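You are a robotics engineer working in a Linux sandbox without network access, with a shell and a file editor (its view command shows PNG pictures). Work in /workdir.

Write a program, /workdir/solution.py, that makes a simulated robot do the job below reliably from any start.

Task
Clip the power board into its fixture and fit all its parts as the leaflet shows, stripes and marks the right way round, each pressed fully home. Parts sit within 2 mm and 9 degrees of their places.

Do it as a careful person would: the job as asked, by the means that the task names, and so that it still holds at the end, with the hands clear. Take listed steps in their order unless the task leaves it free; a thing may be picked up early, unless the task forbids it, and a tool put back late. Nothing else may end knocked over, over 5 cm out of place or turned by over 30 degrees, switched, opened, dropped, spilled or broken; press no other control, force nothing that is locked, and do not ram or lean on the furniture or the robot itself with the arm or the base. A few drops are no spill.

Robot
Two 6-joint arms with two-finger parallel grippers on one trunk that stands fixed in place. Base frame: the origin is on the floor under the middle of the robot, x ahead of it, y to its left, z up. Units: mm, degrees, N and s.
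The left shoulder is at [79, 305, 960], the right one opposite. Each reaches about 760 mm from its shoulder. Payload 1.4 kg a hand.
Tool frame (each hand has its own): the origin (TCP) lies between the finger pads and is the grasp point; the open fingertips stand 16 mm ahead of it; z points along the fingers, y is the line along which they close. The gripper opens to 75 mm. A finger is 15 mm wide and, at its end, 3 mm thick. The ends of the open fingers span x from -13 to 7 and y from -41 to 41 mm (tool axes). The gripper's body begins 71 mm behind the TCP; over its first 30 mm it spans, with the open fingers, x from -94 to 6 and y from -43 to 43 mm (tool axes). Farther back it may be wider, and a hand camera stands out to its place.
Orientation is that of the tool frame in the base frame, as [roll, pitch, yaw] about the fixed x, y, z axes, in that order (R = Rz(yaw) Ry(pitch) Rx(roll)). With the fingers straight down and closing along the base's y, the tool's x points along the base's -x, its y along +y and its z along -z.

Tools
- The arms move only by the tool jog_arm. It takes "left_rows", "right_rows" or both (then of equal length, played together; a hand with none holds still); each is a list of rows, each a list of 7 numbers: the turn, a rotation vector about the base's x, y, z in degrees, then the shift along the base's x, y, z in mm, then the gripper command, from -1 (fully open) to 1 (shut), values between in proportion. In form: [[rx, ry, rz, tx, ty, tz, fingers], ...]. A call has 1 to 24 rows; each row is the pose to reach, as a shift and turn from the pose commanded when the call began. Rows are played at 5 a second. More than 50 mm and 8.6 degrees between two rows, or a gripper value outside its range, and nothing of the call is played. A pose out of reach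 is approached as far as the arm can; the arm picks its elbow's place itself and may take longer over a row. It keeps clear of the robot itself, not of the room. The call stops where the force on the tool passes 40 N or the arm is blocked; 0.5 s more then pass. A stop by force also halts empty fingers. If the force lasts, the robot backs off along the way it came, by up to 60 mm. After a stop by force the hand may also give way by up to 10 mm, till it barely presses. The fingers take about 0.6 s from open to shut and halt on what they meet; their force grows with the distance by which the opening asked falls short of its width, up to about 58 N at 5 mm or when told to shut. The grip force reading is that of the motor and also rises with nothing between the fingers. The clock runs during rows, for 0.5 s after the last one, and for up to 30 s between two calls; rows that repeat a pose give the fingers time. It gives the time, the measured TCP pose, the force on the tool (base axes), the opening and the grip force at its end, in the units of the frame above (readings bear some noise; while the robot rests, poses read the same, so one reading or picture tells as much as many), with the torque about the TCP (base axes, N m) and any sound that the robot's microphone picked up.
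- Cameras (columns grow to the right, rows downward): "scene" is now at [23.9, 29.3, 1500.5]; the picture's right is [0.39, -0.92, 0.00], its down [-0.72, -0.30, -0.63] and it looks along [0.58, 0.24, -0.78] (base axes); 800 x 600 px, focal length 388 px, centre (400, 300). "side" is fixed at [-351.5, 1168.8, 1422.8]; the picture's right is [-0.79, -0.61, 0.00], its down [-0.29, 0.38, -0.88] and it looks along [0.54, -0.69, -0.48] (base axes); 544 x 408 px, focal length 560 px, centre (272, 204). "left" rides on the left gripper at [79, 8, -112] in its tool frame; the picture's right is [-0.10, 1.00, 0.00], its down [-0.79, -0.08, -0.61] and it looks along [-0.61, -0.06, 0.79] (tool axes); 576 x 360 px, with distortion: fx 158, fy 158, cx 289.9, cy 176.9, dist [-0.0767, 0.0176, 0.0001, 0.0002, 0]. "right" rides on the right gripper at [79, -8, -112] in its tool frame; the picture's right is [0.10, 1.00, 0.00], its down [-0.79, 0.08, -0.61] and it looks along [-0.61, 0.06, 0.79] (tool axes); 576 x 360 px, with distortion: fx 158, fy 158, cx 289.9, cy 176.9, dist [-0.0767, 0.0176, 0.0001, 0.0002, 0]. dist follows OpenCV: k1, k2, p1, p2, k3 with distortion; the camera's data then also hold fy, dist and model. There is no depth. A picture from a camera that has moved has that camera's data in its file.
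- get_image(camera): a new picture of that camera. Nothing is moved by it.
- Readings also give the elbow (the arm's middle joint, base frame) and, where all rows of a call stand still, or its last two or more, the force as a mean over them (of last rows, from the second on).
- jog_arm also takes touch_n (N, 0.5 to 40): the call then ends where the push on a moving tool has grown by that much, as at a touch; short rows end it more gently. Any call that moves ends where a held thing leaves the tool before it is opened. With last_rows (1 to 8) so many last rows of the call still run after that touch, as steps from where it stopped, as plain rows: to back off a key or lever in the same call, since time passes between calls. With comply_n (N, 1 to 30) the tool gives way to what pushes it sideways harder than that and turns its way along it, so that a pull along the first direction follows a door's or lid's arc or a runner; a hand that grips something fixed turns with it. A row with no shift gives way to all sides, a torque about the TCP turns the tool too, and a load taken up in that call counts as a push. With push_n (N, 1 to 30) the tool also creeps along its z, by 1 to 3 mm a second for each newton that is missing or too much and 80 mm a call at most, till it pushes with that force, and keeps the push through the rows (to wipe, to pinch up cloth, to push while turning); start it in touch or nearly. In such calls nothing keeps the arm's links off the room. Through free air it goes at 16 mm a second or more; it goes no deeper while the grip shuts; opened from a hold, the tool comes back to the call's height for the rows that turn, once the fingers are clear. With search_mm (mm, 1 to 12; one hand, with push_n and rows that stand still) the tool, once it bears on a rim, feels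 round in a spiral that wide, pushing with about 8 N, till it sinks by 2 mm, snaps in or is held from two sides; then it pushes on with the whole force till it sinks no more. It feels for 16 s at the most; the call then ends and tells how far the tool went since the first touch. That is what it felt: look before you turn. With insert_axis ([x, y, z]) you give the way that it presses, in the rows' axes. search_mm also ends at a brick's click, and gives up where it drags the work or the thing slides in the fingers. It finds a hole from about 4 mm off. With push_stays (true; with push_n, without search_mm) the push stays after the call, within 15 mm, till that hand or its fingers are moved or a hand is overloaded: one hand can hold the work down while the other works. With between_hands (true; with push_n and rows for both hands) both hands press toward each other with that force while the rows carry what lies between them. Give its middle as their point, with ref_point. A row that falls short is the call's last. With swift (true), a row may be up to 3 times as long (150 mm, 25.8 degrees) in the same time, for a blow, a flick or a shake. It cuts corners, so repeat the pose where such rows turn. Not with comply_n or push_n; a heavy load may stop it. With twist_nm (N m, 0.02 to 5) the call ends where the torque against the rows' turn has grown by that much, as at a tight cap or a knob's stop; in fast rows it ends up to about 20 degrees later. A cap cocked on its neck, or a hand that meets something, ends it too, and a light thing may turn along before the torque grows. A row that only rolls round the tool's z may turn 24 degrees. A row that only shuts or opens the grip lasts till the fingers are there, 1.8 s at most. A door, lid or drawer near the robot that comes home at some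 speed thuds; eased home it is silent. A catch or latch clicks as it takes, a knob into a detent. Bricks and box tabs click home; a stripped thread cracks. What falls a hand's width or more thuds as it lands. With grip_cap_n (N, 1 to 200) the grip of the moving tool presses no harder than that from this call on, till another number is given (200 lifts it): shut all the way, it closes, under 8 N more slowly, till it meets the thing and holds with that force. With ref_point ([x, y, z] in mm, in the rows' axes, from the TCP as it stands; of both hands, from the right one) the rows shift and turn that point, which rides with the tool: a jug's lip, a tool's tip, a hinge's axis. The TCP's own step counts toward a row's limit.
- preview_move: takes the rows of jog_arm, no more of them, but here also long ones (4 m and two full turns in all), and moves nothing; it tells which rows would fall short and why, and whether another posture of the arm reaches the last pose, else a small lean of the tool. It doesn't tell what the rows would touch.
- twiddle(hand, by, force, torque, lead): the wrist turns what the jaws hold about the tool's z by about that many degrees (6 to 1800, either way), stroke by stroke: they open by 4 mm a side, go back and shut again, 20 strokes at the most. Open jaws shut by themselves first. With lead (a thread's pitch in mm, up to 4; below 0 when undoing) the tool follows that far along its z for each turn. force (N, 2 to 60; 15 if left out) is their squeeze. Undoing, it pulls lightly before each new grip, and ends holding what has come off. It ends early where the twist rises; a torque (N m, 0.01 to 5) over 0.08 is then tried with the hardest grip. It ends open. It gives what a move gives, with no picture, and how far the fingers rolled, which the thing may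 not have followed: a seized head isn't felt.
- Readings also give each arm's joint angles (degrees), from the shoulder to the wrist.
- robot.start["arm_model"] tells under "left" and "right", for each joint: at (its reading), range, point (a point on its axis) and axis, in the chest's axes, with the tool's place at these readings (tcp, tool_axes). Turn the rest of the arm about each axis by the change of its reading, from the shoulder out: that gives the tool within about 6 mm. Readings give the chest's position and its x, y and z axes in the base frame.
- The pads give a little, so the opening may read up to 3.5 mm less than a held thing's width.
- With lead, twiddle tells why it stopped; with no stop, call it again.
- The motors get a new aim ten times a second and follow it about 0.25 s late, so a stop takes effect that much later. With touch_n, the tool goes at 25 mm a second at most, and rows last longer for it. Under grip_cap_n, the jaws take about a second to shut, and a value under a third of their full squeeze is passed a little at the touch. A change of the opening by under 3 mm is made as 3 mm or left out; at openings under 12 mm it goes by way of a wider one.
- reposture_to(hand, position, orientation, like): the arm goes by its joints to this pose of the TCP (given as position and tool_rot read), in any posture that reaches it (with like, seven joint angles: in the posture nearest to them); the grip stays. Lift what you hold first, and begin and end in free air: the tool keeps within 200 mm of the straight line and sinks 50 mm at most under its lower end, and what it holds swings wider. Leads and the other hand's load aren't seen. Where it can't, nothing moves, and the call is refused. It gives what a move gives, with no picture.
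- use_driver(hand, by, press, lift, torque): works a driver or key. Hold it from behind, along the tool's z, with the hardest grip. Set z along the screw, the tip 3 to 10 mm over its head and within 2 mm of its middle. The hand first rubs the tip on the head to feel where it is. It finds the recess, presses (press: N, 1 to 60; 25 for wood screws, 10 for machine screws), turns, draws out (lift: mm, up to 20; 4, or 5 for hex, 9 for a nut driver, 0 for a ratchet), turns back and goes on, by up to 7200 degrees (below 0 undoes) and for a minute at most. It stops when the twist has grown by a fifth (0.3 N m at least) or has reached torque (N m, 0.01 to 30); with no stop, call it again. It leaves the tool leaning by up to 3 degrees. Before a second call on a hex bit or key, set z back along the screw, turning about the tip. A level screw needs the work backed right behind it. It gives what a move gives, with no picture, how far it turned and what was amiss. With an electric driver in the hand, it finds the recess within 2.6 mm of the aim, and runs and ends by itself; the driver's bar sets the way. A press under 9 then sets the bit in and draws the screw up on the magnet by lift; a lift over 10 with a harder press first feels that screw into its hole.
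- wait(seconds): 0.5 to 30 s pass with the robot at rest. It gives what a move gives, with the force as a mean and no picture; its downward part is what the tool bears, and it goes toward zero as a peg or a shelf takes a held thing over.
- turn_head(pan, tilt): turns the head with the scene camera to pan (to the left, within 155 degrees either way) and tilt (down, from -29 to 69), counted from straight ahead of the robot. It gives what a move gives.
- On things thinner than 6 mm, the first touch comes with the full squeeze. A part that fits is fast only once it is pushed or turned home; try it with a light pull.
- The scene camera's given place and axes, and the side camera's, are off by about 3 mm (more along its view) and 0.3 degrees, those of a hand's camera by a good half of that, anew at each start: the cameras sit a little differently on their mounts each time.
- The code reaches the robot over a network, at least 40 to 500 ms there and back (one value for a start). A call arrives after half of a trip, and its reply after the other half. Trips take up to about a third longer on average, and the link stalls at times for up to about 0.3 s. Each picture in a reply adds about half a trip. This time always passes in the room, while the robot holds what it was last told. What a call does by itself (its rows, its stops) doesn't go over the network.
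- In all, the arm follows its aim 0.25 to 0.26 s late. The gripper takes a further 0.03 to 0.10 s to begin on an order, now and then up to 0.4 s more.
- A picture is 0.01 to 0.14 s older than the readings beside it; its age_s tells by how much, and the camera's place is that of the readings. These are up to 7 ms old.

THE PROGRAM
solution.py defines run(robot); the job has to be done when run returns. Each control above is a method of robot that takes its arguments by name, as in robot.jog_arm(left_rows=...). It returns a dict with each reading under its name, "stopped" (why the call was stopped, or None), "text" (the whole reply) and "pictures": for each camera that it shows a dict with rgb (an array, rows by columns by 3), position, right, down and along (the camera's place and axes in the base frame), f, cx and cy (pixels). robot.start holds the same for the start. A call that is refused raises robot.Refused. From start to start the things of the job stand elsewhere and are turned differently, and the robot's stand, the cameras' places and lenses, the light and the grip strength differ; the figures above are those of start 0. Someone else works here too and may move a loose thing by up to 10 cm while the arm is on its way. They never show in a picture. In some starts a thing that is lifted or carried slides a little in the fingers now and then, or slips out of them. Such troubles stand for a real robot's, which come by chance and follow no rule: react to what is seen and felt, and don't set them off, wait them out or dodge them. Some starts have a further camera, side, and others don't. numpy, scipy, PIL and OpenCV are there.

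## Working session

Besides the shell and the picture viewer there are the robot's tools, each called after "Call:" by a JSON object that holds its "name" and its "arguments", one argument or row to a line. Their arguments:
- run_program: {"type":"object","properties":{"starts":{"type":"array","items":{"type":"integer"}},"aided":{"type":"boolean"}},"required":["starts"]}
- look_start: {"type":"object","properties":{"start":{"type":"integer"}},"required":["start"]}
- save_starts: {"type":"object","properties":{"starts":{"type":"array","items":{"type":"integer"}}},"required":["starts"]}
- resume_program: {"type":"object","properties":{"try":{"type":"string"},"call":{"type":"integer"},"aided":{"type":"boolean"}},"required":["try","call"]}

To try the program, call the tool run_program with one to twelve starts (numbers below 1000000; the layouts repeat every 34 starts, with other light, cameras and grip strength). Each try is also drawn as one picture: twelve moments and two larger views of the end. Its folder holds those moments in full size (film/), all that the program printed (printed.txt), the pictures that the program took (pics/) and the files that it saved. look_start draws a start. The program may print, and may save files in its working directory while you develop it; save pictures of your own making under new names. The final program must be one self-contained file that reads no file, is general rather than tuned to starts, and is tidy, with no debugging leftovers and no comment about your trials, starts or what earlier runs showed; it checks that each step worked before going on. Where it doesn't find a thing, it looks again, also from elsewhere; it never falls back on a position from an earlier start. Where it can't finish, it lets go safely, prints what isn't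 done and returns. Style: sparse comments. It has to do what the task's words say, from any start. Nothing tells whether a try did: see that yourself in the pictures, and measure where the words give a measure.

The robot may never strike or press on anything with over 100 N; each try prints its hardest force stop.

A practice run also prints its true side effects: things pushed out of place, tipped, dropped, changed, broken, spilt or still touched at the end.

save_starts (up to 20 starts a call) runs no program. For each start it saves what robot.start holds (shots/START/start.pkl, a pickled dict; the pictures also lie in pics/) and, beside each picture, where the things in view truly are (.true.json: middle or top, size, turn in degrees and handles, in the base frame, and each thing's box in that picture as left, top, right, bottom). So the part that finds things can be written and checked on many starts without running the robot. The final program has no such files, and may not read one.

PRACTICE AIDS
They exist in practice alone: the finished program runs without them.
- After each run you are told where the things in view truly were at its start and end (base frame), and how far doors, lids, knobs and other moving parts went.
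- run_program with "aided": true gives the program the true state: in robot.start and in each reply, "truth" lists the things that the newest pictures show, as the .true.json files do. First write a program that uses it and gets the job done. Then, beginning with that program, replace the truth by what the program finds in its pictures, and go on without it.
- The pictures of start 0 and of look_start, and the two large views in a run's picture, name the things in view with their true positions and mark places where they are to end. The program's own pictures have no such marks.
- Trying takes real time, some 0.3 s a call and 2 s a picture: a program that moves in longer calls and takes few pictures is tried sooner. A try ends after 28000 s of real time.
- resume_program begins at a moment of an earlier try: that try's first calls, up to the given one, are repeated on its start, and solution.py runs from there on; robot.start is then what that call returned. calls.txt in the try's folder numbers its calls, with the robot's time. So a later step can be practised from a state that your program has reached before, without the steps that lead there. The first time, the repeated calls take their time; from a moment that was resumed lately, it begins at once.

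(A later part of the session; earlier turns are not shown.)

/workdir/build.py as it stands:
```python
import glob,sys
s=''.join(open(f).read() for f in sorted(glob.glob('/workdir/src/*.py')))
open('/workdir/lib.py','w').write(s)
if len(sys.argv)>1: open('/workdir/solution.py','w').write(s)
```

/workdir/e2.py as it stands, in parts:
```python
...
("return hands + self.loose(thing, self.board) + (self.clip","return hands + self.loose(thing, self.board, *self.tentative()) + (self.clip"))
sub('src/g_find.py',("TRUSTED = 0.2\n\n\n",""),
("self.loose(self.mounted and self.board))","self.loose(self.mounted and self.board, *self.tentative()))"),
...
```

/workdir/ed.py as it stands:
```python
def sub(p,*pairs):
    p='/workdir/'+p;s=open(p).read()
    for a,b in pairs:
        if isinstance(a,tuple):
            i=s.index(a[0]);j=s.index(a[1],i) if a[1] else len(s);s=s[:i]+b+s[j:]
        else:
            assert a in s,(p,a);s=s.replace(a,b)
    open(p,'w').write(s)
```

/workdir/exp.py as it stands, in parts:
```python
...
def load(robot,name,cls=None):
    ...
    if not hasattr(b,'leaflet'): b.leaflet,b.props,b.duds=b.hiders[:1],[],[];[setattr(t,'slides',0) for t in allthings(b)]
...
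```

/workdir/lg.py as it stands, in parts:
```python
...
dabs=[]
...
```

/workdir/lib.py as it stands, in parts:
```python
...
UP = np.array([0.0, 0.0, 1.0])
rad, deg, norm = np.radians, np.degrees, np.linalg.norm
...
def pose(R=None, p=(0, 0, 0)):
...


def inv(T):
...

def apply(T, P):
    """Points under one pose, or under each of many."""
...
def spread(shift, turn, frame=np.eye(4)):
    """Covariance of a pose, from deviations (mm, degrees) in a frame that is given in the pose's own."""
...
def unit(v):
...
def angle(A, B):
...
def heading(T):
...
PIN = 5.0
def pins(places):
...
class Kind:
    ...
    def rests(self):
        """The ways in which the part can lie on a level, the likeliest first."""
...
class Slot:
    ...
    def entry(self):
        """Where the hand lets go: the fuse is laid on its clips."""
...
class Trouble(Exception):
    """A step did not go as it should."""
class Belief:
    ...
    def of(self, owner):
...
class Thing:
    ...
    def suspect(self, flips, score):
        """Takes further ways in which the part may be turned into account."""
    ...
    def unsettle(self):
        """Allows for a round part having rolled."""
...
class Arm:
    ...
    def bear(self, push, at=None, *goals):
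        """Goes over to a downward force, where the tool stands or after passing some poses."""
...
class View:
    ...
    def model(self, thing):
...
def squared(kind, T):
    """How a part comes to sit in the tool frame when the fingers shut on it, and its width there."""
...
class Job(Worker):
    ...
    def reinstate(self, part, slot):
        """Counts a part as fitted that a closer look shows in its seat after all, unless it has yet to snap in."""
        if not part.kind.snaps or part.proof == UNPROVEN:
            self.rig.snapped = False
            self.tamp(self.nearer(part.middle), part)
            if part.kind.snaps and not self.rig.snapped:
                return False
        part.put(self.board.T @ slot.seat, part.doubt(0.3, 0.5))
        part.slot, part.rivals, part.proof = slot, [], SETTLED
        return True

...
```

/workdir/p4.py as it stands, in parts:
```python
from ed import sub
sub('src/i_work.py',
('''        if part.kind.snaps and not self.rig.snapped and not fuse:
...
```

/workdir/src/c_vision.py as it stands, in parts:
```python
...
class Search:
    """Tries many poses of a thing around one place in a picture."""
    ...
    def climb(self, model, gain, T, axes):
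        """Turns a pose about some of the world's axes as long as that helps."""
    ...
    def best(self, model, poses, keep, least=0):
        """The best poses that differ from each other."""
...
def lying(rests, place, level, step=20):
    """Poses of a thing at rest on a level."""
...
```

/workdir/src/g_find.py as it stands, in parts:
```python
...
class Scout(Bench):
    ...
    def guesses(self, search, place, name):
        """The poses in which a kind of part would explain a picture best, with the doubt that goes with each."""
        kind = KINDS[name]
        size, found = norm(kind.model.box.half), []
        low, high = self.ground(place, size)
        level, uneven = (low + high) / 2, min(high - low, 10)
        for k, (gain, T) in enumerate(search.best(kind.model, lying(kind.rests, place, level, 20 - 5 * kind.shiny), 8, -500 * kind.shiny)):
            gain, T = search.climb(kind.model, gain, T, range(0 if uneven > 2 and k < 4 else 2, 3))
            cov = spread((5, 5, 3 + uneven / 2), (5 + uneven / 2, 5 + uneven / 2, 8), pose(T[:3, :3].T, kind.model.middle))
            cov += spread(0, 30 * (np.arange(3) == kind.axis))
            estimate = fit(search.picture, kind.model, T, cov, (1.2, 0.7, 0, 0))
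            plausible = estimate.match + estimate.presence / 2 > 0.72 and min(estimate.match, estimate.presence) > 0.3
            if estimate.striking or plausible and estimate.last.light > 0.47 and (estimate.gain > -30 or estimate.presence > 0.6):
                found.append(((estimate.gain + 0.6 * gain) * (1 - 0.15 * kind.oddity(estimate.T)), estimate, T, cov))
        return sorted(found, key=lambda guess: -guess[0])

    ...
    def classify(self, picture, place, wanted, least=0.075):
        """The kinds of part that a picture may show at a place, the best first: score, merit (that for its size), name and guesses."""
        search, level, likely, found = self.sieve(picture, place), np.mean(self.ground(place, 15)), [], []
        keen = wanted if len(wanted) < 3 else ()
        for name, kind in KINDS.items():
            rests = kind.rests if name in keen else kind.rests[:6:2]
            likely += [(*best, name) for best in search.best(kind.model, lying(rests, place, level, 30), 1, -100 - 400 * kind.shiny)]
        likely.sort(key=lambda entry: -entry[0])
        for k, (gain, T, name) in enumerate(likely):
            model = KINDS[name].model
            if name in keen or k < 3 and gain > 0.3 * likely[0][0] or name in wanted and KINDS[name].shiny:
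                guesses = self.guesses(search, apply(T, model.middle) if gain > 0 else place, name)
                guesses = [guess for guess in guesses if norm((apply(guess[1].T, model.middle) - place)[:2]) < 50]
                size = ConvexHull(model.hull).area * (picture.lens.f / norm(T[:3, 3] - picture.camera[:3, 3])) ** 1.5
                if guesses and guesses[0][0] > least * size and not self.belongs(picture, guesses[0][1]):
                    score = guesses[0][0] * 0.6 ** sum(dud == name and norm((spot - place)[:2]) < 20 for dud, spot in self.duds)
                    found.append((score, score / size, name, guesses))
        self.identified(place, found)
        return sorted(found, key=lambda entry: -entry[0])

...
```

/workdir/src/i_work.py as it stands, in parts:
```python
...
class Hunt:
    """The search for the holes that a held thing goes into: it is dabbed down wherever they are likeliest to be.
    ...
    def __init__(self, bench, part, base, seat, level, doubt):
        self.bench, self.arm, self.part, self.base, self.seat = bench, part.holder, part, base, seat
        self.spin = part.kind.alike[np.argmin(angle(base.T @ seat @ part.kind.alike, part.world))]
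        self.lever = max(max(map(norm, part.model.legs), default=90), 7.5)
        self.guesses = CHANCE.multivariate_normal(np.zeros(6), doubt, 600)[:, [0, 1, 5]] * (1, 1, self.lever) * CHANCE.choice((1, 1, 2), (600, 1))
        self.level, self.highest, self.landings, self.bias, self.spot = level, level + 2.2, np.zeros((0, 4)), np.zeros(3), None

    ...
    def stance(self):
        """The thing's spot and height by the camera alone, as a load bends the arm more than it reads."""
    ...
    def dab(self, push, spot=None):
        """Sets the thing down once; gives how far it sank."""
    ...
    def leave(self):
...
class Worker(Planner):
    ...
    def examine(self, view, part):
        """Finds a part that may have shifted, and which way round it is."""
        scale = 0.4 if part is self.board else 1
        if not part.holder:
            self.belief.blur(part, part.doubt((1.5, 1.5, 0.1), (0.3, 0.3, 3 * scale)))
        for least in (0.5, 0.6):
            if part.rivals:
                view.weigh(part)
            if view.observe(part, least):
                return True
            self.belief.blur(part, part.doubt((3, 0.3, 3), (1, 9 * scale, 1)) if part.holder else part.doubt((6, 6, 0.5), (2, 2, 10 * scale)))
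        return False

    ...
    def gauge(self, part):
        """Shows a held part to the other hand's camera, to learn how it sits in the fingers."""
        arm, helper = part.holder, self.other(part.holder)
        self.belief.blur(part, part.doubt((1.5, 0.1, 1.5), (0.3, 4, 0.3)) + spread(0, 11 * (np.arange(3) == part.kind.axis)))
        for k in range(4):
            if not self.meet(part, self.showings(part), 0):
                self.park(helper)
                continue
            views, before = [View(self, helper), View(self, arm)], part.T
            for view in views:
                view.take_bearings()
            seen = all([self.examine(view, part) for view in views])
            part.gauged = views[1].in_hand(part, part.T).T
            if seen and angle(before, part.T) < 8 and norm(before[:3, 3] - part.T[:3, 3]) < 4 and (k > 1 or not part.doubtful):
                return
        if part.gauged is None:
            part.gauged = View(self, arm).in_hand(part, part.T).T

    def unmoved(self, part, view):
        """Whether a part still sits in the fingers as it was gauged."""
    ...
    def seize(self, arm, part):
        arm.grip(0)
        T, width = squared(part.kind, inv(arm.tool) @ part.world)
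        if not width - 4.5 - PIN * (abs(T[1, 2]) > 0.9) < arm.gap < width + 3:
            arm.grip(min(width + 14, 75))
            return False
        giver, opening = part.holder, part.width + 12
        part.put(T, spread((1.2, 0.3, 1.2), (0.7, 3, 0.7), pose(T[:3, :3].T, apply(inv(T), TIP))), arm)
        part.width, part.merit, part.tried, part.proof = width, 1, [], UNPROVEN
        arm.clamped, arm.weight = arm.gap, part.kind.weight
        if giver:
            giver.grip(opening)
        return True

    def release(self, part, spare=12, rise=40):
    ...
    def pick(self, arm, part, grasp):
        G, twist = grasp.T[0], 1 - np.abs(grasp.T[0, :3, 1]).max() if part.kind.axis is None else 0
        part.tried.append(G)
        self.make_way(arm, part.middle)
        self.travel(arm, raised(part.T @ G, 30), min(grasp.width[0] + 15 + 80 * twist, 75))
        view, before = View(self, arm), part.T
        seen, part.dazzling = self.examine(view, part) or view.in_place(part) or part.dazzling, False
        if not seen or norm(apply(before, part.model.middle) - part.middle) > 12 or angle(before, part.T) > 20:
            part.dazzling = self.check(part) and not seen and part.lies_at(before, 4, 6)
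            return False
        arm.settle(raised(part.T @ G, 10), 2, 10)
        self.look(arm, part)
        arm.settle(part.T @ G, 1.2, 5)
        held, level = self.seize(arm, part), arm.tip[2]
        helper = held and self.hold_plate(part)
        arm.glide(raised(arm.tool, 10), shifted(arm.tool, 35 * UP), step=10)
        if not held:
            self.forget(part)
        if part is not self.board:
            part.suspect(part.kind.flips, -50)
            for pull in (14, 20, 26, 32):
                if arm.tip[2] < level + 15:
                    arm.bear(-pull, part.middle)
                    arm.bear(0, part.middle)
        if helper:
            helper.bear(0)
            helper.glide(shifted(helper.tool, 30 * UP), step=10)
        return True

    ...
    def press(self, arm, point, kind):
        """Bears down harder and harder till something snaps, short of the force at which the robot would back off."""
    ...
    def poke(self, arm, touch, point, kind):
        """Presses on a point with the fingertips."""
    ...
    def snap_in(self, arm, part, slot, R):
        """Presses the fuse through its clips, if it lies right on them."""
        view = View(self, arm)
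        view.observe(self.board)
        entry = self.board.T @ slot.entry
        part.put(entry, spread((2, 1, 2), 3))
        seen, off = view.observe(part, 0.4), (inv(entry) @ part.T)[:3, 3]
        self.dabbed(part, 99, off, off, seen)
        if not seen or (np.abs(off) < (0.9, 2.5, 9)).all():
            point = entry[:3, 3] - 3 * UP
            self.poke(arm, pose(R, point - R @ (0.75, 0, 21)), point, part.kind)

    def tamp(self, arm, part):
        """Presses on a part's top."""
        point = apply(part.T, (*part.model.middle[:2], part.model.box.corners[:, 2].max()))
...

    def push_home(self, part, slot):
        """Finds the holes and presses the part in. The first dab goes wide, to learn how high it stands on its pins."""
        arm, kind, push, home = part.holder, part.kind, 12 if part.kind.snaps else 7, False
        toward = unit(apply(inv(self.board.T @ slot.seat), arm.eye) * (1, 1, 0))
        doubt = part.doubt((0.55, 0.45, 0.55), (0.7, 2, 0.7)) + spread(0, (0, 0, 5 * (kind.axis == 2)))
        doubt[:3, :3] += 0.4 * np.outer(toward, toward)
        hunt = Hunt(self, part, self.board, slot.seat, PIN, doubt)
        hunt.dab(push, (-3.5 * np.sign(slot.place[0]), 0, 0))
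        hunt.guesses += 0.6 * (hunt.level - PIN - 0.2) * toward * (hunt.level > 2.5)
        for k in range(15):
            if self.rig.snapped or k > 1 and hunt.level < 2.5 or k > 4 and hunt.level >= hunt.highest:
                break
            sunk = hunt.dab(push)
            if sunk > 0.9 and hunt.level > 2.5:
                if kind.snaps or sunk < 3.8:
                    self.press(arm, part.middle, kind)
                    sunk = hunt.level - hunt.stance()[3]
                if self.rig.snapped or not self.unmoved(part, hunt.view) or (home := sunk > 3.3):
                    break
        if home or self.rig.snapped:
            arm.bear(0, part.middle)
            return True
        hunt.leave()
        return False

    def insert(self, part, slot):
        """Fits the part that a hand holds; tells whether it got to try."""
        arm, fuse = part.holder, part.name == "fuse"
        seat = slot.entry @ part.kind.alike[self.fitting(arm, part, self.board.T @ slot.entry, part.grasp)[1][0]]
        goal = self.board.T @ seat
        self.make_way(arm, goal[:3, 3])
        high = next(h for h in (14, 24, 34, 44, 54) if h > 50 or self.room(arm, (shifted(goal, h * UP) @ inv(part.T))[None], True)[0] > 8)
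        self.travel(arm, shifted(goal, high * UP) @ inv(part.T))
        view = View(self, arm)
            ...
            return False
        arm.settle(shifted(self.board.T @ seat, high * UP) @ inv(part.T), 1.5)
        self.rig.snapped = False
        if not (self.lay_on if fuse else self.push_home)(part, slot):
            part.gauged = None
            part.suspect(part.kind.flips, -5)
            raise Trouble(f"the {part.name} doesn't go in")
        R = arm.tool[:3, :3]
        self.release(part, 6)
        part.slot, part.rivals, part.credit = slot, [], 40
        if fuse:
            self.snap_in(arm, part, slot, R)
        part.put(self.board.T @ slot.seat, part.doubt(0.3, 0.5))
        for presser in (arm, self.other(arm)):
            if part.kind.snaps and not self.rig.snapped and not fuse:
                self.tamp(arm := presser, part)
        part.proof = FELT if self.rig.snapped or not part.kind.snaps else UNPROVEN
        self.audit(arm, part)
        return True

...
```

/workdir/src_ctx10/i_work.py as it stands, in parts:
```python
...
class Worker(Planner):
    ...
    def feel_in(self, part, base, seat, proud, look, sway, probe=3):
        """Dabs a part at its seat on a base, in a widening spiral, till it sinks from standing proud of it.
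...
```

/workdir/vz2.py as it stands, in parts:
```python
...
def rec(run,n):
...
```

```bash
cd /workdir && cat > e_.py <<'E'
from ed import sub
sub('src/g_find.py',
('''        for k, (gain, T) in enumerate(search.best(kind.model, lying(kind.rests, place, level, 20 - 5 * kind.shiny), 8, -500 * kind.shiny)):
            gain, T = search.climb(kind.model, gain, T, range(0 if uneven > 2 and k < 4 else 2, 3))
''','''        starts = search.best(kind.model, lying(kind.rests, place, level, 20 - 5 * kind.shiny), 8, -500 * kind.shiny)
        starts = [search.climb(kind.model, *start, range(0 if uneven > 2 and k < 4 else 2, 3)) for k, start in enumerate(starts)]
        if kind.shiny:
            fins = Search(search.picture, np.r_[place[:2], level + 12], 30, 35, grain=0.02)
            for start in fins.best(kind.model, lying(kind.rests[:1], place, low, 8), 2):
                starts.append((0, fins.climb(kind.model, *start, range(3))[1]))
        for gain, T in starts:
'''))
sub('src/i_work.py',
('default=90), 7.5)','default=90), 11)'),
('''            if seen and angle(before, part.T) < 8 and norm(before[:3, 3] - part.T[:3, 3]) < 4 and (k > 1 or not part.doubtful):
''','''            sure = not part.doubtful and self.belief.of(part)[5, 5] < rad(2) ** 2
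            if seen and angle(before, part.T) < 8 and norm(before[:3, 3] - part.T[:3, 3]) < 4 and (sure or k > 1):
'''),
('''        if part is not self.board:
            part.suspect(part.kind.flips, -50)''','''        if part is not self.board:
            part.unsettle()
            part.suspect(part.kind.flips, -50)'''),
(('    def push_home(self','    def insert(self'),'''    def feel_in(self, hunt, slot, toward):
        """Dabs till the pins drop in, and presses. The first dab goes wide, to learn how high the part stands on its pins."""
        arm, part, snaps = hunt.arm, hunt.part, hunt.part.kind.snaps
        push, presses = 12 if snaps else 7, 0
        hunt.dab(push, (-3.5 * np.sign(slot.place[0]), 0, 0))
        hunt.guesses += 0.6 * (hunt.level - PIN - 0.2) * toward * (hunt.level > 2.5)
        for k in range(15):
            if self.rig.snapped or k > 2 and hunt.level < 2.5 or k > 4 and hunt.level >= hunt.highest:
                break
            sunk = hunt.dab(push)
            if sunk > (0.9 if hunt.level > 2.5 else 3):
                if snaps or sunk < 3.8:
                    self.press(arm, part.middle, part.kind)
                    sunk, presses = hunt.level - hunt.stance()[3], presses + snaps
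                if sunk > 4.6 or self.unmoved(part, hunt.view) and sunk > 3.3 + snaps:
                    return True
                if part.gauged is None or arm.adrift or presses > 2:
                    break
        return False

    def push_home(self, part, slot):
        """Finds the holes and presses the part in; lifts it clear again if that fails."""
        arm, home = part.holder, False
        toward = unit(apply(inv(self.board.T @ slot.seat), arm.eye) * (1, 1, 0))
        doubt = part.doubt((0.55, 0.45, 0.55), (0.7, 2, 0.7)) + spread(0, (0, 0, 4 * (part.kind.axis == 2)))
        doubt[:3, :3] += 0.4 * np.outer(toward, toward)
        hunt = Hunt(self, part, self.board, slot.seat, PIN, doubt)
        with suppress(Trouble):
            home = self.feel_in(hunt, slot, toward)
        if home or self.rig.snapped:
            arm.bear(0, part.middle)
            return True
        hunt.leave()
        return False

'''))
E
python e_.py; python build.py; python t112.py 149:29,39,46,62,106,113,116; cat /tmp/a2
```

```text
149 29 finned regul 9 | regula 1240 M0.16 header 392 M0.28 fuse 280 M0.26 | was header 392 M0.28 fuse 280 M0.26 12
149 39 finned regul 23 | regula 1679 M0.12 | was header 314 M0.13 16
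149 46 finned regul 20 | regula 2935 M0.38 header 350 M0.15 fuse 337 M0.19 | was header 210 M0.09 fuse 337 M0.19 14
149 62 finned regul 28 | regula 2360 M0.43 header 391 M0.23 | was header 391 M0.23 9
149 106 finned regul 8 | regula 941 M0.09 fuse 150 M0.13 | was fuse 150 M0.13 18
149 113 finned regul 10 | regula 1150 M0.27 header 122 M0.12 fuse 111 M0.15 | was header 73 M0.07 fuse 111 M0.15 8
149 116 finned regul 25 | regula 1481 M0.28 header 240 M0.15 | was header 86 M0.05 9
138 19 large capaci 1 | large  2074 M0.28 | was  19
138 27 large capaci 1 | large  2036 M0.31 | was  19
138 30 large capaci 1 | large  2074 M0.31 | was  19
138 33 large capaci 0 | large  720 M0.18 | was large ca 432 M0.11 9
138 34 large capaci 0 | large  383 M0.11 | was  8
138 52 large capaci 4 | | was  20
138 55 large capaci 4 | | was  20
138 58 large capaci 2 | large  964 M0.23 choke 257 M0.09 | was large ca 359 M0.09 11
138 75 large capaci 1 | large  2062 M0.32 | was  18
138 78 large capaci 1 | large  1920 M0.29 | was  21
138 81 large capaci 0 | large  725 M0.18 | was large ca 157 M0.04 9
138 37 large capaci 65 | | was  6
```

```bash
cd /workdir && grep -h TROUBLE runs/049_start*/log.txt | sed 's/^[0-9]* TROUBLE //; s/\[.*//' | sort | uniq -c | sort -rn | head -40; grep -H "sit right @" runs/049_start*/log.txt | sed 's/runs.049_start//; s/.log.txt//' | cut -c1-110
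```

```text
     17 the large capacitor doesn't go in @go_on_to.fill.fit_part
      8 the large capacitor is not where it was @attempt.clear_fixture.check
      7 the right hand doesn't get to where it should @insert.push_home.dab 
      7 the fuse doesn't sit right @fill.fit_part.insert
      6 the left hand doesn't get to where it should @insert.push_home.dab 
      5 the small capacitor doesn't go in @go_on_to.fill.fit_part
      4 the transformer doesn't go in @go_on_to.fill.fit_part
      4 the left hand lost its hold @meet.travel.follow 
      4 no transformer is to be seen @go_on_to.fill.fit_part
      3 the large capacitor is not where it was @set_aside.pick.check
      3 the header is not where it was @attempt.clear_fixture.check
      3 the header has to be gripped anew @attempt.go_on_to.fill
      3 the fuse is not where it was @clear_fixture.set_aside.pick
      3 no three-way terminal is to be seen @go_on_to.fill.fit_part
      2 the right hand got no hold of the large capacitor @go_on_to.fill.fit_part 
      2 the right hand doesn't get to where it should @fill.fit_part.insert 
      2 the right arm has no clear way @insert.make_way.park 
      2 the relay is not where it was @fill.fit_part.check
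      2 the relay doesn't sit right @fill.fit_part.insert
      2 the regulator is not where it was @attempt.clear_fixture.check
      2 the large capacitor is not where it was @set_aside.put_down.check
      2 the header is not where it was @set_aside.pick.check
      2 the fuse is not where it was @attempt.clear_fixture.check
      2 the choke doesn't go in @go_on_to.fill.fit_part
      1 the transformer doesn't sit right @fill.fit_part.insert
      1 the small capacitor is not where it was @fill.fit_part.check
      1 the right hand lost its hold @meet.travel.follow 
      1 the right hand doesn't get to where it should @fit_part.fetch.pick 
      1 the right arm has no clear way @put_down.make_way.park 
      1 the relay is not where it was @attempt.clear_fixture.check
      1 the regulator is not where it was @set_aside.put_down.check
      1 the regulator doesn't go in @go_on_to.fill.fit_part
      1 the large capacitor is not where it was @fill.fit_part.check
      1 the large capacitor doesn't sit right @fill.fit_part.insert
      1 the header is not where it was @clear_fixture.set_aside.pick
      1 the choke is not where it was @fill.fit_part.check
142:2097 TROUBLE the transformer doesn't sit right @fill.fit_part.insert
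144:4152 TROUBLE the large capacitor doesn't sit right @fill.fit_part.insert
147:1296 TROUBLE the fuse doesn't sit right @fill.fit_part.insert
148:1084 TROUBLE the fuse doesn't sit right @fill.fit_part.insert
148:1240 TROUBLE the fuse doesn't sit right @fill.fit_part.insert
148:1893 TROUBLE the relay doesn't sit right @fill.fit_part.insert
150:935 TROUBLE the fuse doesn't sit right @fill.fit_part.insert
150:1045 TROUBLE the fuse doesn't sit right @fill.fit_part.insert
151:988 TROUBLE the fuse doesn't sit right @fill.fit_part.insert
151:1108 TROUBLE the fuse doesn't sit right @fill.fit_part.insert
151:2304 TROUBLE the relay doesn't sit right @fill.fit_part.insert
```

```bash
cd /workdir && python - <<'E'
from ed import sub
sub('src/g_find.py',('found.append((score, score / size, name, guesses))','found.append((score, score / size + TRUSTED * guesses[0][1].striking, name, guesses))'))
E
python lg.py 049_start148 1000 1260 'board 0|fixture 0|furn|weigh' | cut -c1-120 | head -60
```

```text
1006 see 201 r small cap .8 163 .85 |T -1 0 0 y6 t-4 
1006 see 202 r small cap .82 164 .83 |T -1 0 0 y6 t-4 
1006 shift 1.4 
1006 see 203 l small cap .92 106 .9 [0 0 0 0 1 0] |T -1 0 0 y5 t-4 
1008 see 204 l small cap .92 130 .92 [0 0 0 0 1 0] |T -1 0 -1 y4 t-3 
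1010 see 205 l small cap .81 79 .93 [0 0 0 0 0 0] |T -1 0 -1 y4 t-3 
1015 seize left True 14.3 16 [0.4 .7 0 0 -.1 0 ] 
1026 see 207 r small cap .87 135 .92 [-1 0 0 0 1 0] |T 1 0 1 y3 t0 
1026 see 208 l small cap .84 61 .9 [0 -1 -1 -1 0 0] |T 0 0 0 y3 t-1 
1026 see 209 l small cap .85 62 .9 [0 -1 -1 -1 0 0] |T 0 0 0 y3 t-1 
1026 gauged [3.3 -2.3 32.3 -163.6 47.5 30.5] moved [0 -.4 -.6 -.8 .6 .1] 
1026 plan small capacitor .29 inf None 
1038 see 211 l small cap .79 70 .95 |T 0 -1 0 y4 t0 
1038 see 212 l small cap .79 67 .95 |T 0 -1 0 y4 t0 
1038 shift .24 
1057 dab 3 [-.4 -2.6 0 ] [0.3 -.6 -.1 .3] 5.65  z: 5.6 5.6
1057 see 216 l small cap .67 48 .94 |T 3 -1 0 y4 t-1 
1057 see 217 l small cap .65 42 .94 |T 3 -1 0 y4 t-1 
1057 shift .84 
1062 see 219 l small cap .79 96 .96 |T 0 -1 0 y4 t0 
1062 sits True 4 [0.7 .3 -.7 -.3 -2.8 0 ] 92 
1062 see 220 l header .94 225 .97 |T 1 0 0 y-1 t0 
1062 sits True 0 [0 .5 .6 -.8 .4 .2] 177 
1062 see 221 l fuse .92 363 .95 |T 0 1 -6 y-180 t-1 
1062 sits False 1 [1 1.6 8.4 0 .9 .3] 40 
1062 see 222 l small cap .82 210 .94 |T 0 -1 0 y-4 t0 
1062 sits True 3 [-.5 -.5 -.9 .5 .9 .3] 185 
1065 see 224 l fuse .49 -55 .35 |T 0 1 -6 y-180 t-1 
1065 sits False 1 [2.3 1.9 3.1 0 -2.1 2.6] 40 
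1067 see 226 l fuse .53 -39 .35 |T 0 1 -6 y-180 t-1 
1067 sits False 1 [4.3 .4 .4 0 -6.7 .6] 40 
1082 see 228 r fuse .64 -7 .11 |T 0 1 -6 y-180 t-1 
1082 sits False 1 [1.8 -.3 .8 0 2.6 -.9] 40 
1084 see 230 r fuse .56 -46 .11 |T 0 1 -6 y-180 t-1 
1084 sits False 1 [0.8 -1.2 2.1 0 5.2 -.9] 40 
1084 TROUBLE the fuse doesn't sit right @fill.fit_part.insert 
1096 see 231 l fuse .87 374 .96 [1 0 2 0 2 0] |T 0 -1 -3 y-179 t1 
1096 plan fuse 1.81 left ((38),([0 ,-1.3,15.4,-124.8,124.8,5.4])) 
1099 see 232 l fuse .91 211 .95 [0 0 1 0 0 0] |T 1 0 -3 y-179 t1 
1101 see 233 l fuse .89 211 .96 [0 0 0 0 0 0] |T 0 0 -2 y-179 t1 
1104 seize left True 37.1 38 [-.5 0 0 0 0 .1] 
1118 see 235 r fuse .65 41 .05 [0 0 0 0 0 0] |T 1 -2 -1 y-179 t-1 
1118 see 236 r fuse .67 46 .08 [0 0 0 0 0 0] |T 1 -2 -1 y-179 t-1 
1118 see 237 l fuse .69 112 .92 [0 -1 0 0 -1 2] |T 0 -3 -1 y-177 t0 
1118 see 238 l fuse .69 112 .92 [0 -1 0 0 -1 2] |T 0 -3 -1 y-177 t0 
1139 see 240 r fuse .97 100 .96 [0 -1 1 0 -1 -1] |T 1 0 0 y-178 t0 
1139 see 241 l fuse .39 -30 .46 [0 0 0 0 0 0] |T 1 0 0 y-178 t0 
1139 see 242 l fuse .16 -86 -.15 [0 0 0 0 0 0] |T 1 0 0 y-178 t0 
1139 see 243 l fuse .96 16 .88 [0 0 0 0 0 0] |T 1 0 0 y-178 t0 
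1147 see 245 r fuse .63 217 .93 [0 1 0 -2 0 1] |T 1 0 0 y-179 t-3 
1147 see 246 l fuse .94 93 .97 [1 -6 -1 0 0 0] |T -1 2 -5 y-179 t-3 
1147 see 247 l fuse .91 102 .45 [1 -6 -1 0 0 0] |T -1 2 -5 y-179 t-3 
1156 see 250 r fuse .93 140 .92 [1 2 2 1 0 -1] |T 0 -3 1 y-178 t0 
1156 see 251 l fuse .69 23 -.21 [0 0 0 0 0 0] |T 0 -3 1 y-178 t0 
1156 see 252 l fuse .44 0 .03 [0 0 0 0 0 0] |T 0 -3 1 y-178 t0 
1156 see 253 l fuse .33 -15 .94 [0 0 0 0 0 0] |T 0 -3 1 y-178 t0 
1156 gauged [0.2 4.8 16.7 -124.6 125.9 7 ] moved [0.2 -5.9 -1.8 0 -1.3 .5] 
1156 plan fuse .18 inf None 
1166 see 255 l fuse .8 96 .91 |T -2 -1 -5 y180 t-1 
1166 see 256 l fuse .8 88 .91 |T -2 -1 -5 y180 t-1 
```

```bash
cd /workdir && for s in 147 148 150 151 137; do echo == $s; grep -A14 'dab 99' runs/049_start$s/log.txt | grep -E 'dab 99|press|snap|sits . *1 |sits \w+ 1 |fuse' | grep -v plan | sed 's/  */ /g' | cut -c1-100 | awk '{ if ($2=="press") printf("p%s%s%s%s%s%s ",$3,$4,$5,",",$6,$7); else print }' | head -20; done
```

```text
== 147
1244 dab 99 [ 0. -0.1 -0.1] [ 0. -0.1 -0.1] True
p8[0.,-1.67.2] p17[0.5,1.413.7] p23[0.1,2.16.4] p27[0.6,2.19.8] p31[1.1,2.525.2] p35[1.8,2.626.6] p39[1.3,3.530.1] p0[-2.7-2.3,4.2] 1269 see 194 r fuse 0.9 86 0.96 |T -0 0 -4 y180 t-7
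1269 sits False 1 [-0. -0. 3.8 0. -0.1 0.1] 40
== 148
696 dab 99 [ 1.5 -0.1 -0.1] [ 1.5 -0.1 -0.1] True
696 see 120 r fuse 0.85 192 0.96 |T -1 1 -6 y-180 t-1
696 sits False 1 [ 1.5 -0.6 6.2 0. -1.4 0.3] 40
700 see 123 r fuse 0.7 129 0.86 |T -1 1 -6 y-180 t-1
700 sits False 1 [ 1.6 -0.2 3.6 -0. 7.3 -0. ] 40
702 see 125 r fuse 0.67 131 0.87 |T -1 1 -6 y-180 t-1
702 sits False 1 [ 1.5 -0.1 4.1 -0. 10.5 -0.4] 40
717 see 127 l fuse 0.53 -41 0.39 |T -1 1 -6 y-180 t-1
717 sits True 1 [ 3.6 1. 1.5 0. -5.7 1.1] 40
1218 dab 99 [-2.6 -0. 0.3] [-2.6 -0. 0.3] True
1218 see 269 l fuse 0.86 178 0.94 |T -0 -3 -7 y-180 t-54
1218 sits False 1 [-2.7 -0.8 6.9 -0. -2.5 -0.3] 40
1223 see 275 l fuse 0.86 514 0.93 |T -0 -3 -7 y-180 t-54
1223 sits False 1 [-3.3 0.3 6.7 0. -1.6 0.4] 40
1299 dab 99 [ 0.3 -0.2 -0. ] [ 0.3 -0.2 -0. ] True
p8[-1.4-0.4,8.9] 1304 !! ['heard: snap']
p17[-1.30.,15.1] p0[1.8,-0.40.8] 1310 see 297 l fuse 0.91 178 0.94 |T -1 -1 -1 y-180 t-62
1310 sits True 1 [ 0.1 -0.8 2.9 -0. -0.6 -0. ] 40
== 150
910 dab 99 [-1.7 0.1 0.6] [-1.7 0.1 0.6] True
910 see 159 l fuse 0.91 157 0.97 |T 0 -3 -7 y-0 t-72
910 sits False 1 [-1.7 -0.7 8.8 -0. 0.6 -0.5] 40
916 see 162 l fuse 0.88 359 0.85 |T 0 -3 -7 y-0 t-72
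916 sits False 1 [-2.1 0.4 6.7 0. -0.9 0.9] 40
918 see 164 l fuse 0.66 157 0.78 |T 0 -3 -7 y-0 t-72
918 sits False 1 [-1.9 0.3 6.5 0. -0.9 0.4] 40
933 see 166 r fuse 0.55 -4 -0.35 |T 0 -3 -7 y-0 t-72
933 sits False 1 [ 0.3 2.7 0.8 -0. -8.9 -3.1] 40
1019 dab 99 [-1.6 0.1 0.6] [-1.6 0.1 0.6] True
1019 see 189 l fuse 0.93 165 0.97 |T -1 -2 -7 y-0 t-88
1019 sits False 1 [-1.4 -0.5 8.2 -0. -0.2 -0.2] 40
1025 see 192 l fuse 0.47 -59 0.43 |T -1 -2 -7 y-0 t-88
1025 sits False 1 [0.1 1.1 3.7 0. 2.7 3.4] 40
1027 see 194 l fuse 0.52 -46 0.25 |T -1 -2 -7 y-0 t-88
1027 sits False 1 [-0.1 1.9 3.5 0. 4.7 5.4] 40
1042 see 196 r fuse 0.86 328 0.93 |T -1 -2 -7 y-0 t-88
1042 sits False 1 [ 0.5 1.9 10.4 0. -0.7 0.4] 40
1173 dab 99 [-0.5 0. 0.5] [-0.5 0. 0.5] True
p8[1.60.4,8.2] 1179 !! ['heard: snap']
== 151
886 dab 99 [1.5 0.1 0.8] [1.5 0.1 0.8] True
886 see 168 r fuse 0.89 141 0.91 |T -1 2 -7 y-3 t-20
886 sits False 1 [ 1.8 -0.7 7.8 -0. -3.8 1.2] 40
892 see 171 r fuse 0.57 -15 -0.2 |T -1 2 -7 y-3 t-20
892 sits False 1 [ 1.1 3.1 2.7 0. -0.2 -2.2] 40
894 see 173 r fuse 0.54 -21 -0.3 |T -1 2 -7 y-3 t-20
894 sits False 1 [ 0.9 2.8 2.2 0. -1. -2.8] 40
909 see 175 l fuse 0.66 -3 -0.21 |T -1 2 -7 y-3 t-20
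909 sits False 1 [ 2.5 -0.4 -0.5 0. -0.8 2.4] 40
1084 dab 99 [1.5 0. 0.3] [1.5 0. 0.3] True
1084 see 232 l fuse 0.93 197 0.96 |T -0 2 -7 y0 t-9
1084 sits False 1 [ 1.4 -0.5 7.6 0. 0.2 -0.1] 40
1090 see 236 l fuse 0.52 -2 -0.23 |T -0 2 -7 y0 t-9
1090 sits False 1 [ 1.6 0.2 -0.6 -0. 3.6 2.8] 40
1092 see 238 l fuse 0.45 -23 -0.26 |T -0 2 -7 y0 t-9
1092 sits False 1 [ 0.9 0.3 -0.2 -0. 6.8 2.6] 40
1181 dab 99 [ 0.2 -0.1 0. ] [ 0.2 -0.1 0. ] True
p8[-1.3-0.1,9.3] 1186 !! ['heard: snap']
p17[1.5,-1.16.8] p0[3.2,-1.4-1.6] 1192 see 258 l fuse 0.92 199 0.91 |T -0 1 -1 y0 t-4
1192 sits True 1 [-0. -0.6 1.5 -0. -0.6 0.2] 40
== 137
856 dab 99 [0.4 0.1 0.2] [0.4 0.1 0.2] True
p8[-1.30.3,10.] p17[-0.40.,11.6] 864 !! ['heard: snap']
p23[0.2,0.119.5] p0[-0.3-0.2,-1.2] 869 see 171 r fuse 0.94 207 0.97 |T 0 1 -1 y180 t-31
869 sits True 1 [ 0.7 -0.3 1.4 0. 0.1 0.1] 40
```

```bash
cd /workdir && cat > t115.py <<'E'
from vz2 import *
import re
ims=[]
for R in sorted(glob.glob('runs/04[89]_start*/')):
    L=open(R+'log.txt').readlines()
    for i,l in enumerate(L):
        if 'dab 99' in l:
            j=max(k for k in range(i) if ' dab ' in L[k]);n=int(re.search(r'see (\d+)',L[j-1])[1])
            P,r=rec(R[5:-1],n);F=[T for nm,T in r['others'] if nm=='fuse' and norm(T[:3,3]-r['T'][:3,3])<40][0];m=KINDS['fuse'].model
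            tool=[T for h,g,T in r['tools'] if h==r['hand']][0]
            B=fit(P,BOARD.model,r['T'],spread(2.5,.8,pose(None,apply(inv(r['T']),F[:3,3]))),(2.5,1.5,.7,0,0)).T
            P.others=[o for o in P.others if o[0] is not m]
            e=fit(P,m,F,spread((2,1,1),1),(1,.7,0,0));E=inv(B@SLOTS[1].entry)
            print(R[-4:-1],r['hand'][0],L[j].split('dab')[1].split()[0],'belief',(E@F)[:3,3],'seen',(E@e.T)[:3,3],round(e.match,2),'tip',apply(E@tool,TIP),'after',l.split('99')[-1].split(']')[0])
E
python t115.py
```

```text
136 l 1 belief [-0.3  0.3  2.9] seen [-0.4 -0.6  5.1] 0.88 tip [-0.3  1.4  4.8] after  [-0.7 -0.   0.3
139 l 5 belief [-0.  -0.1 -1.6] seen [ 0.1 -0.9  0.5] 0.71 tip [ 0.4 -4.1  5.6] after  [0.4 0.  0.6
145 r 1 belief [-0.1  1.1 -1.5] seen [ 0.3  0.9 -0.4] 0.76 tip [ 0.3 -3.5  4.1] after  [ 0.1 -0.1 -0.2
145 l 4 belief [-0.3  0.4 -0.6] seen [-0.2  1.1  0.3] 0.81 tip [-0.2  0.7  7.4] after  [-1.1  0.1  0.5
146 l 4 belief [-0.4 -1.   0.6] seen [-0.5 -2.   1.6] 0.87 tip [-0.3 -1.3  2.3] after  [-0.5 -0.   0.1
137 r 6 belief [-0.5  0.9  2.2] seen [-0.7  0.7  3. ] 0.8 tip [-0.8 -0.4  3.8] after  [0.4 0.1 0.2
138 l 3 belief [-0.  -0.5 -0.8] seen [ 0.4 -0.6  1.4] 0.85 tip [-0.1 -2.   2.7] after  [-0.3 -0.1  0.5
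140 l 3 belief [-0.1 -1.2 -2.4] seen [-0.2 -0.2  0.3] 0.82 tip [-0.1 -1.3  0.6] after  [-0.6 -0.   0.2
141 r 1 belief [ 0.   0.2 -2. ] seen [-0.1 -0.6  0.2] 0.79 tip [-0.3 -0.7  2.2] after  [-0.  -0.1  0.4
142 r 1 belief [-0.1 -0.4  0.3] seen [ 0.8 -1.2  1.6] 0.86 tip [0.5 1.  3.1] after  [0.9 0.1 0.5
143 r 2 belief [-0.  -0.8 -0.1] seen [-0.  -1.3  0.9] 0.73 tip [-0.1  0.7  2.3] after  [-0.  -0.1  0.1
144 l 4 belief [-0.1 -0.9 -0. ] seen [ 1.1 -0.7 -0.9] 0.62 tip [ 0.3 -2.5  5. ] after  [0.2 0.  0.4
147 r 1 belief [-0.3 -1.1 -0.2] seen [ 0.4 -2.2  1. ] 0.8 tip [-0.1 -1.9  5.6] after  [ 0.  -0.1 -0.1
148 r 8 belief [ 0.4 -1.2 -0.6] seen [ 1.1 -1.   0.3] 0.64 tip [1.6 1.  4.1] after  [ 1.5 -0.1 -0.1
148 l 9 belief [ 0.6  1.  -1.1] seen [ 0.3  0.3 -0.8] 0.73 tip [0.5 3.7 6. ] after  [-2.6 -0.   0.3
148 l 1 belief [ 0.2  0.5 -0.9] seen [ 0.4 -0.7  0.6] 0.86 tip [0.3 0.6 3.2] after  [ 0.3 -0.2 -0. 
150 l 1 belief [-0.2 -0.8 -0.3] seen [-0.6 -0.5 -0.2] 0.77 tip [-0.3  1.5  3.4] after  [-1.7  0.1  0.6
150 l 5 belief [-0.5  0.  -0.9] seen [-0.6  0.1 -0.6] 0.91 tip [-0.5  1.4  1.7] after  [-1.6  0.1  0.6
150 l 14 belief [-0.5  1.2  1.7] seen [-0.6  1.7  2.3] 0.88 tip [-0.4  4.2  5.7] after  [-0.5  0.   0.5
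151 r 11 belief [ 0.3 -1.   0.3] seen [ 1.7 -1.5  1.8] 0.87 tip [1.3 0.6 4.8] after  [1.5 0.1 0.8
151 l 5 belief [0.5 0.2 3.7] seen [ 1.3 -0.4  5.3] 0.87 tip [1.3 2.3 3.9] after  [1.5 0.  0.3
151 l 2 belief [ 0.1 -0.2  0.2] seen [ 0.3 -0.7  1.1] 0.87 tip [0.1 1.  3.5] after  [ 0.2 -0.1  0. 
```

```bash
cd /workdir && cat > t116.py <<'E'
from vz2 import *
import re
rows=[]
for R in sorted(glob.glob('runs/04[89]_start*/')):
    L=open(R+'log.txt').readlines()
    for i,l in enumerate(L):
        m=re.search(r' dab (\d+) \[(.*?)\] \[(.*?)\] (\S+)',l)
        if m and m[1]!='99' and float(m[4])-float(m[3].split()[-1])>3.3 and (s:=re.search(r'see (\d+) . board',L[i-1])):
            r=pickle.load(open(f'{R}/fit{int(s[1]):03d}.pkl','rb'));tool=[T for h,g,T in r['tools'] if h==r['hand']][0]
            if not r['others']: continue
            nm,F=min(r['others'],key=lambda o:norm(apply(o[1],KINDS[o[0]].model.middle)-apply(tool,TIP)))
            slot=min(SLOTS,key=lambda s:norm((r['T']@s.seat-F)[:3,3]))
            if slot.kind!=nm: continue
            S=inv(r['T']@slot.seat);Q=tool@squared(KINDS[nm],inv(tool)@F)[0];y=(S@tool)[:3,1]
            land=np.array(m[3].split(),float);d=(S@F-S@Q)[:3,3]@y;lever=max(max(map(norm,KINDS[nm].model.legs)),7.5)
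            rows.append((nm,d,land[:2]@y[:2],deg(heading(S@F)-heading(S@Q)),deg(land[2]/lever)))
A=np.array([r[1:] for r in rows]);print(len(A),A.std(0).round(2).tolist(),'slope y',np.polyfit(A[:,0],A[:,1],1).round(2).tolist(),'resid',(A[:,1]-A[:,0]).std().round(2),'slope yaw',np.polyfit(A[:,2],A[:,3],1).round(2).tolist())
for k in KINDS:
    B=np.array([r[1:] for r in rows if r[0]==k])
    if len(B)>3: print(k,len(B),B.std(0).round(2).tolist(),np.polyfit(B[:,0],B[:,1],1)[0].round(2),np.polyfit(B[:,2],B[:,3],1)[0].round(2))
E
python t116.py
```

```text
Traceback (most recent call last):
  File "/workdir/t116.py", line 15, in <module>
    land=np.array(m[3].split(),float);d=(S@F-S@Q)[:3,3]@y;lever=max(max(map(norm,KINDS[nm].model.legs)),7.5)
                                                                    ~~~^^^^^^^^^^^^^^^^^^^^^^^^^^^^^^^^
ValueError: max() iterable argument is empty
```

```bash
cd /workdir && sed -i "s/if slot.kind!=nm: continue/if slot.kind!=nm or nm=='fuse': continue/" t116.py; python t116.py
```

```text
154 [0.26, 0.66, 49.72, 0.57] slope y [0.93, -0.1] resid 0.61 slope yaw [-0.0, -0.08]
header 15 [0.17, 0.55, 0.68, 0.38] 0.96 0.18
choke 17 [0.32, 0.57, 137.19, 0.42] 1.13 -0.0
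small capacitor 32 [0.33, 0.53, 0.0, 0.79] 1.21 -125.93
relay 32 [0.26, 0.45, 0.71, 0.31] 0.42 0.14
four-way terminal 15 [0.1, 0.59, 0.28, 0.23] 1.53 -0.11
three-way terminal 14 [0.09, 0.46, 0.18, 0.51] -0.76 -0.18
transformer 13 [0.16, 1.16, 0.54, 0.5] 4.1 0.25
regulator 11 [0.27, 0.99, 0.37, 0.26] -0.13 -0.15
large capacitor 5 [0.39, 0.52, 0.0, 1.31] 0.76 453.45
```

```bash
cd /workdir && cat > e_.py <<'E'
from ed import sub
sub('src/i_work.py',
('part.doubt((3, 0.3, 3), (1, 9 * scale, 1))','part.doubt((3, 0.05, 3), (1, 9 * scale, 1))'),
('part.doubt((1.5, 0.1, 1.5), (0.3, 4, 0.3))','part.doubt((1.5, 0, 1.5), (0.3, 4, 0.3))'),
('spread((1.2, 0.3, 1.2), (0.7, 3, 0.7)','spread((1.2, 0.1, 1.2), (0.7, 3, 0.7)'),
('''        self.release(part, 6)
        part.slot, part.rivals, part.credit = slot, [], 40
        if fuse:
            self.snap_in(arm, part, slot, R)
''','''        self.release(part, 12 if fuse else 6)
        if fuse:
            self.snap_in(arm, part, slot, R)
        part.slot, part.rivals, part.credit = slot, [], 40
'''),
(''' and not self.rig.snapped and not fuse:''',''' and not self.rig.snapped:'''),
('''(np.abs(off) < (0.9, 2.5, 9)).all()''','''(np.abs(off) < (1.15, 2.5, 9)).all()'''),
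('''(0.75, 0, 21)), point, part.kind)
''','''(0.75, 0, 21)), point, part.kind)
        if not self.rig.snapped:
            raise Trouble("the fuse doesn't snap in")
'''))
E
python e_.py; python build.py; grep -H "should @insert.push" runs/049_start*/log.txt | sed 's/runs.049_start//; s/.log.txt//; s/TROUBLE the//; s/hand.*dab//' | cut -c1-110; grep -A12 'dab 99 \[-1.1' runs/048_start145/log.txt | cut -c1-80
```

```text
137:2043  left  [52 61 58 24 25 31] [-75  12  85  73   0   0]
138:4356  left  [16 54 68 59  1 47] [  6  40 116  43 -49  81]
140:2731  right  [-75  12  86  72   0   0] [53 62 53 46 42 69]
140:2949  right  [-75  12  86  72   0   1] [ 45  56  66  22  -7 -13]
141:4195  right  [  8  44 105  63 -36  32] [38 54 69 27  9 20]
141:4339  right  [  9  20 129  27 -29  54] [43 58 62 35 30 49]
147:2916  left  [  2  44  96  41 -22  92] [  9  54  68  53 -31  70]
148:2495  left  [26 52 67 45 11 43] [  8  51  85  48 -61  28]
148:2845  left  [15 52 67 56 -5 83] [ -1  34 125  32 -60  88]
150:3148  right  [-74  11  87  72   1   2] [ 49  54  69  16 -11 -16]
151:2080  right  [-74  11  86  72   0   1] [ 46  44  95   7 -22 -29]
151:2126  right  [-74  11  86  72   0   1] [ 45  44  94   8 -22 -29]
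151:3272  left  [31 51 69 50  9 41] [-74  12  86  72   0   1]
715   dab 99 [-1.1  0.1  0.5] [-1.1  0.1  0.5] True
722   press 8 [-1.3 -0.3  7.8]
723   press 17 [ 0.5 -0.7 15.9]
724   press 23 [-0.7 -1.  20.3]
726   press 27 [-1.4  0.  28.1]
727   press 31 [ 0.3 -0.7 25.6]
728   press 35 [ 0.5 -0.9 28.1]
731   press 0 [ 0.  -0.3  0.4]
733   see 166 l board 0.84 3168 0.81 
733   see 167 l fuse 0.92 203 0.96 |T -0 -1 -4 y-180 t-102
733   sits False 1 [-0.3 -0.6  4.1 -8.   4.6 -0.9] 40
733   see 168 l header 0.97 267 0.95 |T -1 0 -1 y-1 t0
733   sits True 0 [-0.4 -0.1  0.7  0.   1.   0. ] 85
```

```bash
cd /workdir && cat > e_.py <<'E'
from ed import sub
sub('src/i_work.py',
('''        if not seen or (np.abs(off) < (1.15, 2.5, 9)).all():
            point = entry[:3, 3] - 3 * UP
            self.poke(arm, pose(R, point - R @ (0.75, 0, 21)), point, part.kind)
''','''        for depth in (3, 4) if not seen or (np.abs(off) < (1, 2.5, 9)).all() else ():
            if not self.rig.snapped:
                point = entry[:3, 3] - depth * UP
                self.poke(arm, pose(R, point - R @ (0.75, 0, 21)), point, part.kind)
'''))
E
python e_.py; python build.py; for a in "137 1990 2045" "140 2690 2732" "140 2890 2950" "141 4140 4196" "148 2450 2496" "150 3090 3149" "151 2040 2081"; do set -- $a; echo == $1; awk -v a=$2 -v b=$3 '$1>=a && $1<=b' runs/049_start$1/log.txt | grep -E 'dab|press|!!|TROUBLE|plan' | tail -12 | sed 's/  */ /g; s/\[ /[/g' | awk '{ if ($2=="press") printf("p%s:%s ",$3,$6); else if ($2=="dab") {sub(/\[[^]]*\]/,""); print} else print }'| cut -c1-170; done
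```

```text
== 137
2002 dab 1  [-3.7 -0.5 -0. 3.5] 3.55
2007 dab 2  [4.5 -0.6 -0.2 3.5] 3.55
2015 dab 3  [0.9 2.8 -0. 3.9] 3.87
2021 dab 4  [2. 2.3 0.2 4. ] 4.03
2028 dab 5  [-2.1 0.3 0.1 2.8] 3.87
p17:18.4] p23:20.1] p27:27.6] 2032 !! ['stopped in row 3 (left hand): the arm was blocked; the commanded pose is now the measured one']
p0:2.4] 2043 TROUBLE the left hand doesn't get to where it should @insert.push_home.dab [52 61 58 24 25 31] [-75 12 85 73 0 0]
2044 plan regulator 0.44 inf None
== 140
2694 plan large capacitor 0.17 inf None
2715 dab 1  [1.1 0.1 -0.1 3.7] 3.71
2724 dab 2  [1.1 0.1 -0.1 3.1] 3.71
2731 TROUBLE the right hand doesn't get to where it should @insert.push_home.dab [-75 12 86 72 0 0] [53 62 53 46 42 69]
== 140
2907 dab 2  [-1.6 -0.6 -0.1 3.9] 4.03
2914 dab 3  [-1.4 -1.8 0. 3.9] 4.03
2919 dab 4  [-1.9 1.5 -0. 4.2] 4.19
2925 dab 5  [-0.8 -1. 0. 4. ] 4.04
2933 dab 6  [-0.4 1.6 0.1 2.3] 4.04
p17:16.7] p23:21.9] p27:25.4] p31:24.5] 2939 !! ['stopped in row 3 (right hand): the arm was blocked; the commanded pose is now the measured one']
p0:0.9] 2949 TROUBLE the right hand doesn't get to where it should @insert.push_home.dab [-75 12 86 72 0 1] [45 56 66 22 -7 -13]
== 141
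4142 plan large capacitor 1.86 inf None
4159 dab 1  [5.2 -0.9 -0. 3. ] 2.99
4165 dab 2  [-5.1 1.3 0.1 4.4] 4.38
4174 dab 3  [-0.1 -0. -0. 2.3] 4.38
p17:16.9] p23:22.3] p27:25. p31:25.9] p35:27.7] 4182 !! ['stopped in row 3 (right hand): the arm was blocked; the commanded pose is now the measured one']
p0:2. 4195 TROUBLE the right hand doesn't get to where it should @insert.push_home.dab [8 44 105 63 -36 32] [38 54 69 27 9 20]
== 148
2463 plan large capacitor 0.13 inf None
2483 dab 1  [4.8 -1.3 -0. 4.2] 4.22
2488 dab 2  [-0.6 1.7 0.3 3.3] 4.22
2495 TROUBLE the left hand doesn't get to where it should @insert.push_home.dab [26 52 67 45 11 43] [8 51 85 48 -61 28]
== 150
3112 plan large capacitor 0.12 inf None
3132 dab 1  [2.6 -1. 0. 5.8] 5.77
3139 dab 2  [-1.3 0.1 -0. 5.9] 5.91
3148 TROUBLE the right hand doesn't get to where it should @insert.push_home.dab [-74 11 87 72 1 2] [49 54 69 16 -11 -16]
== 151
2054 dab 1  [3.6 0.4 -0. 6.2] 6.24
2062 dab 2  [0.9 0.9 -0. 4.6] 6.24
p17:19.3] p23:23. p27:22.9] p31:28.8] 2068 !! ['stopped in row 3 (right hand): the arm was blocked; the commanded pose is now the measured one']
p0:1. 2080 TROUBLE the right hand doesn't get to where it should @insert.push_home.dab [-74 11 86 72 0 1] [46 44 95 7 -22 -29]
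2081 plan three-way terminal 0.17 inf None
```

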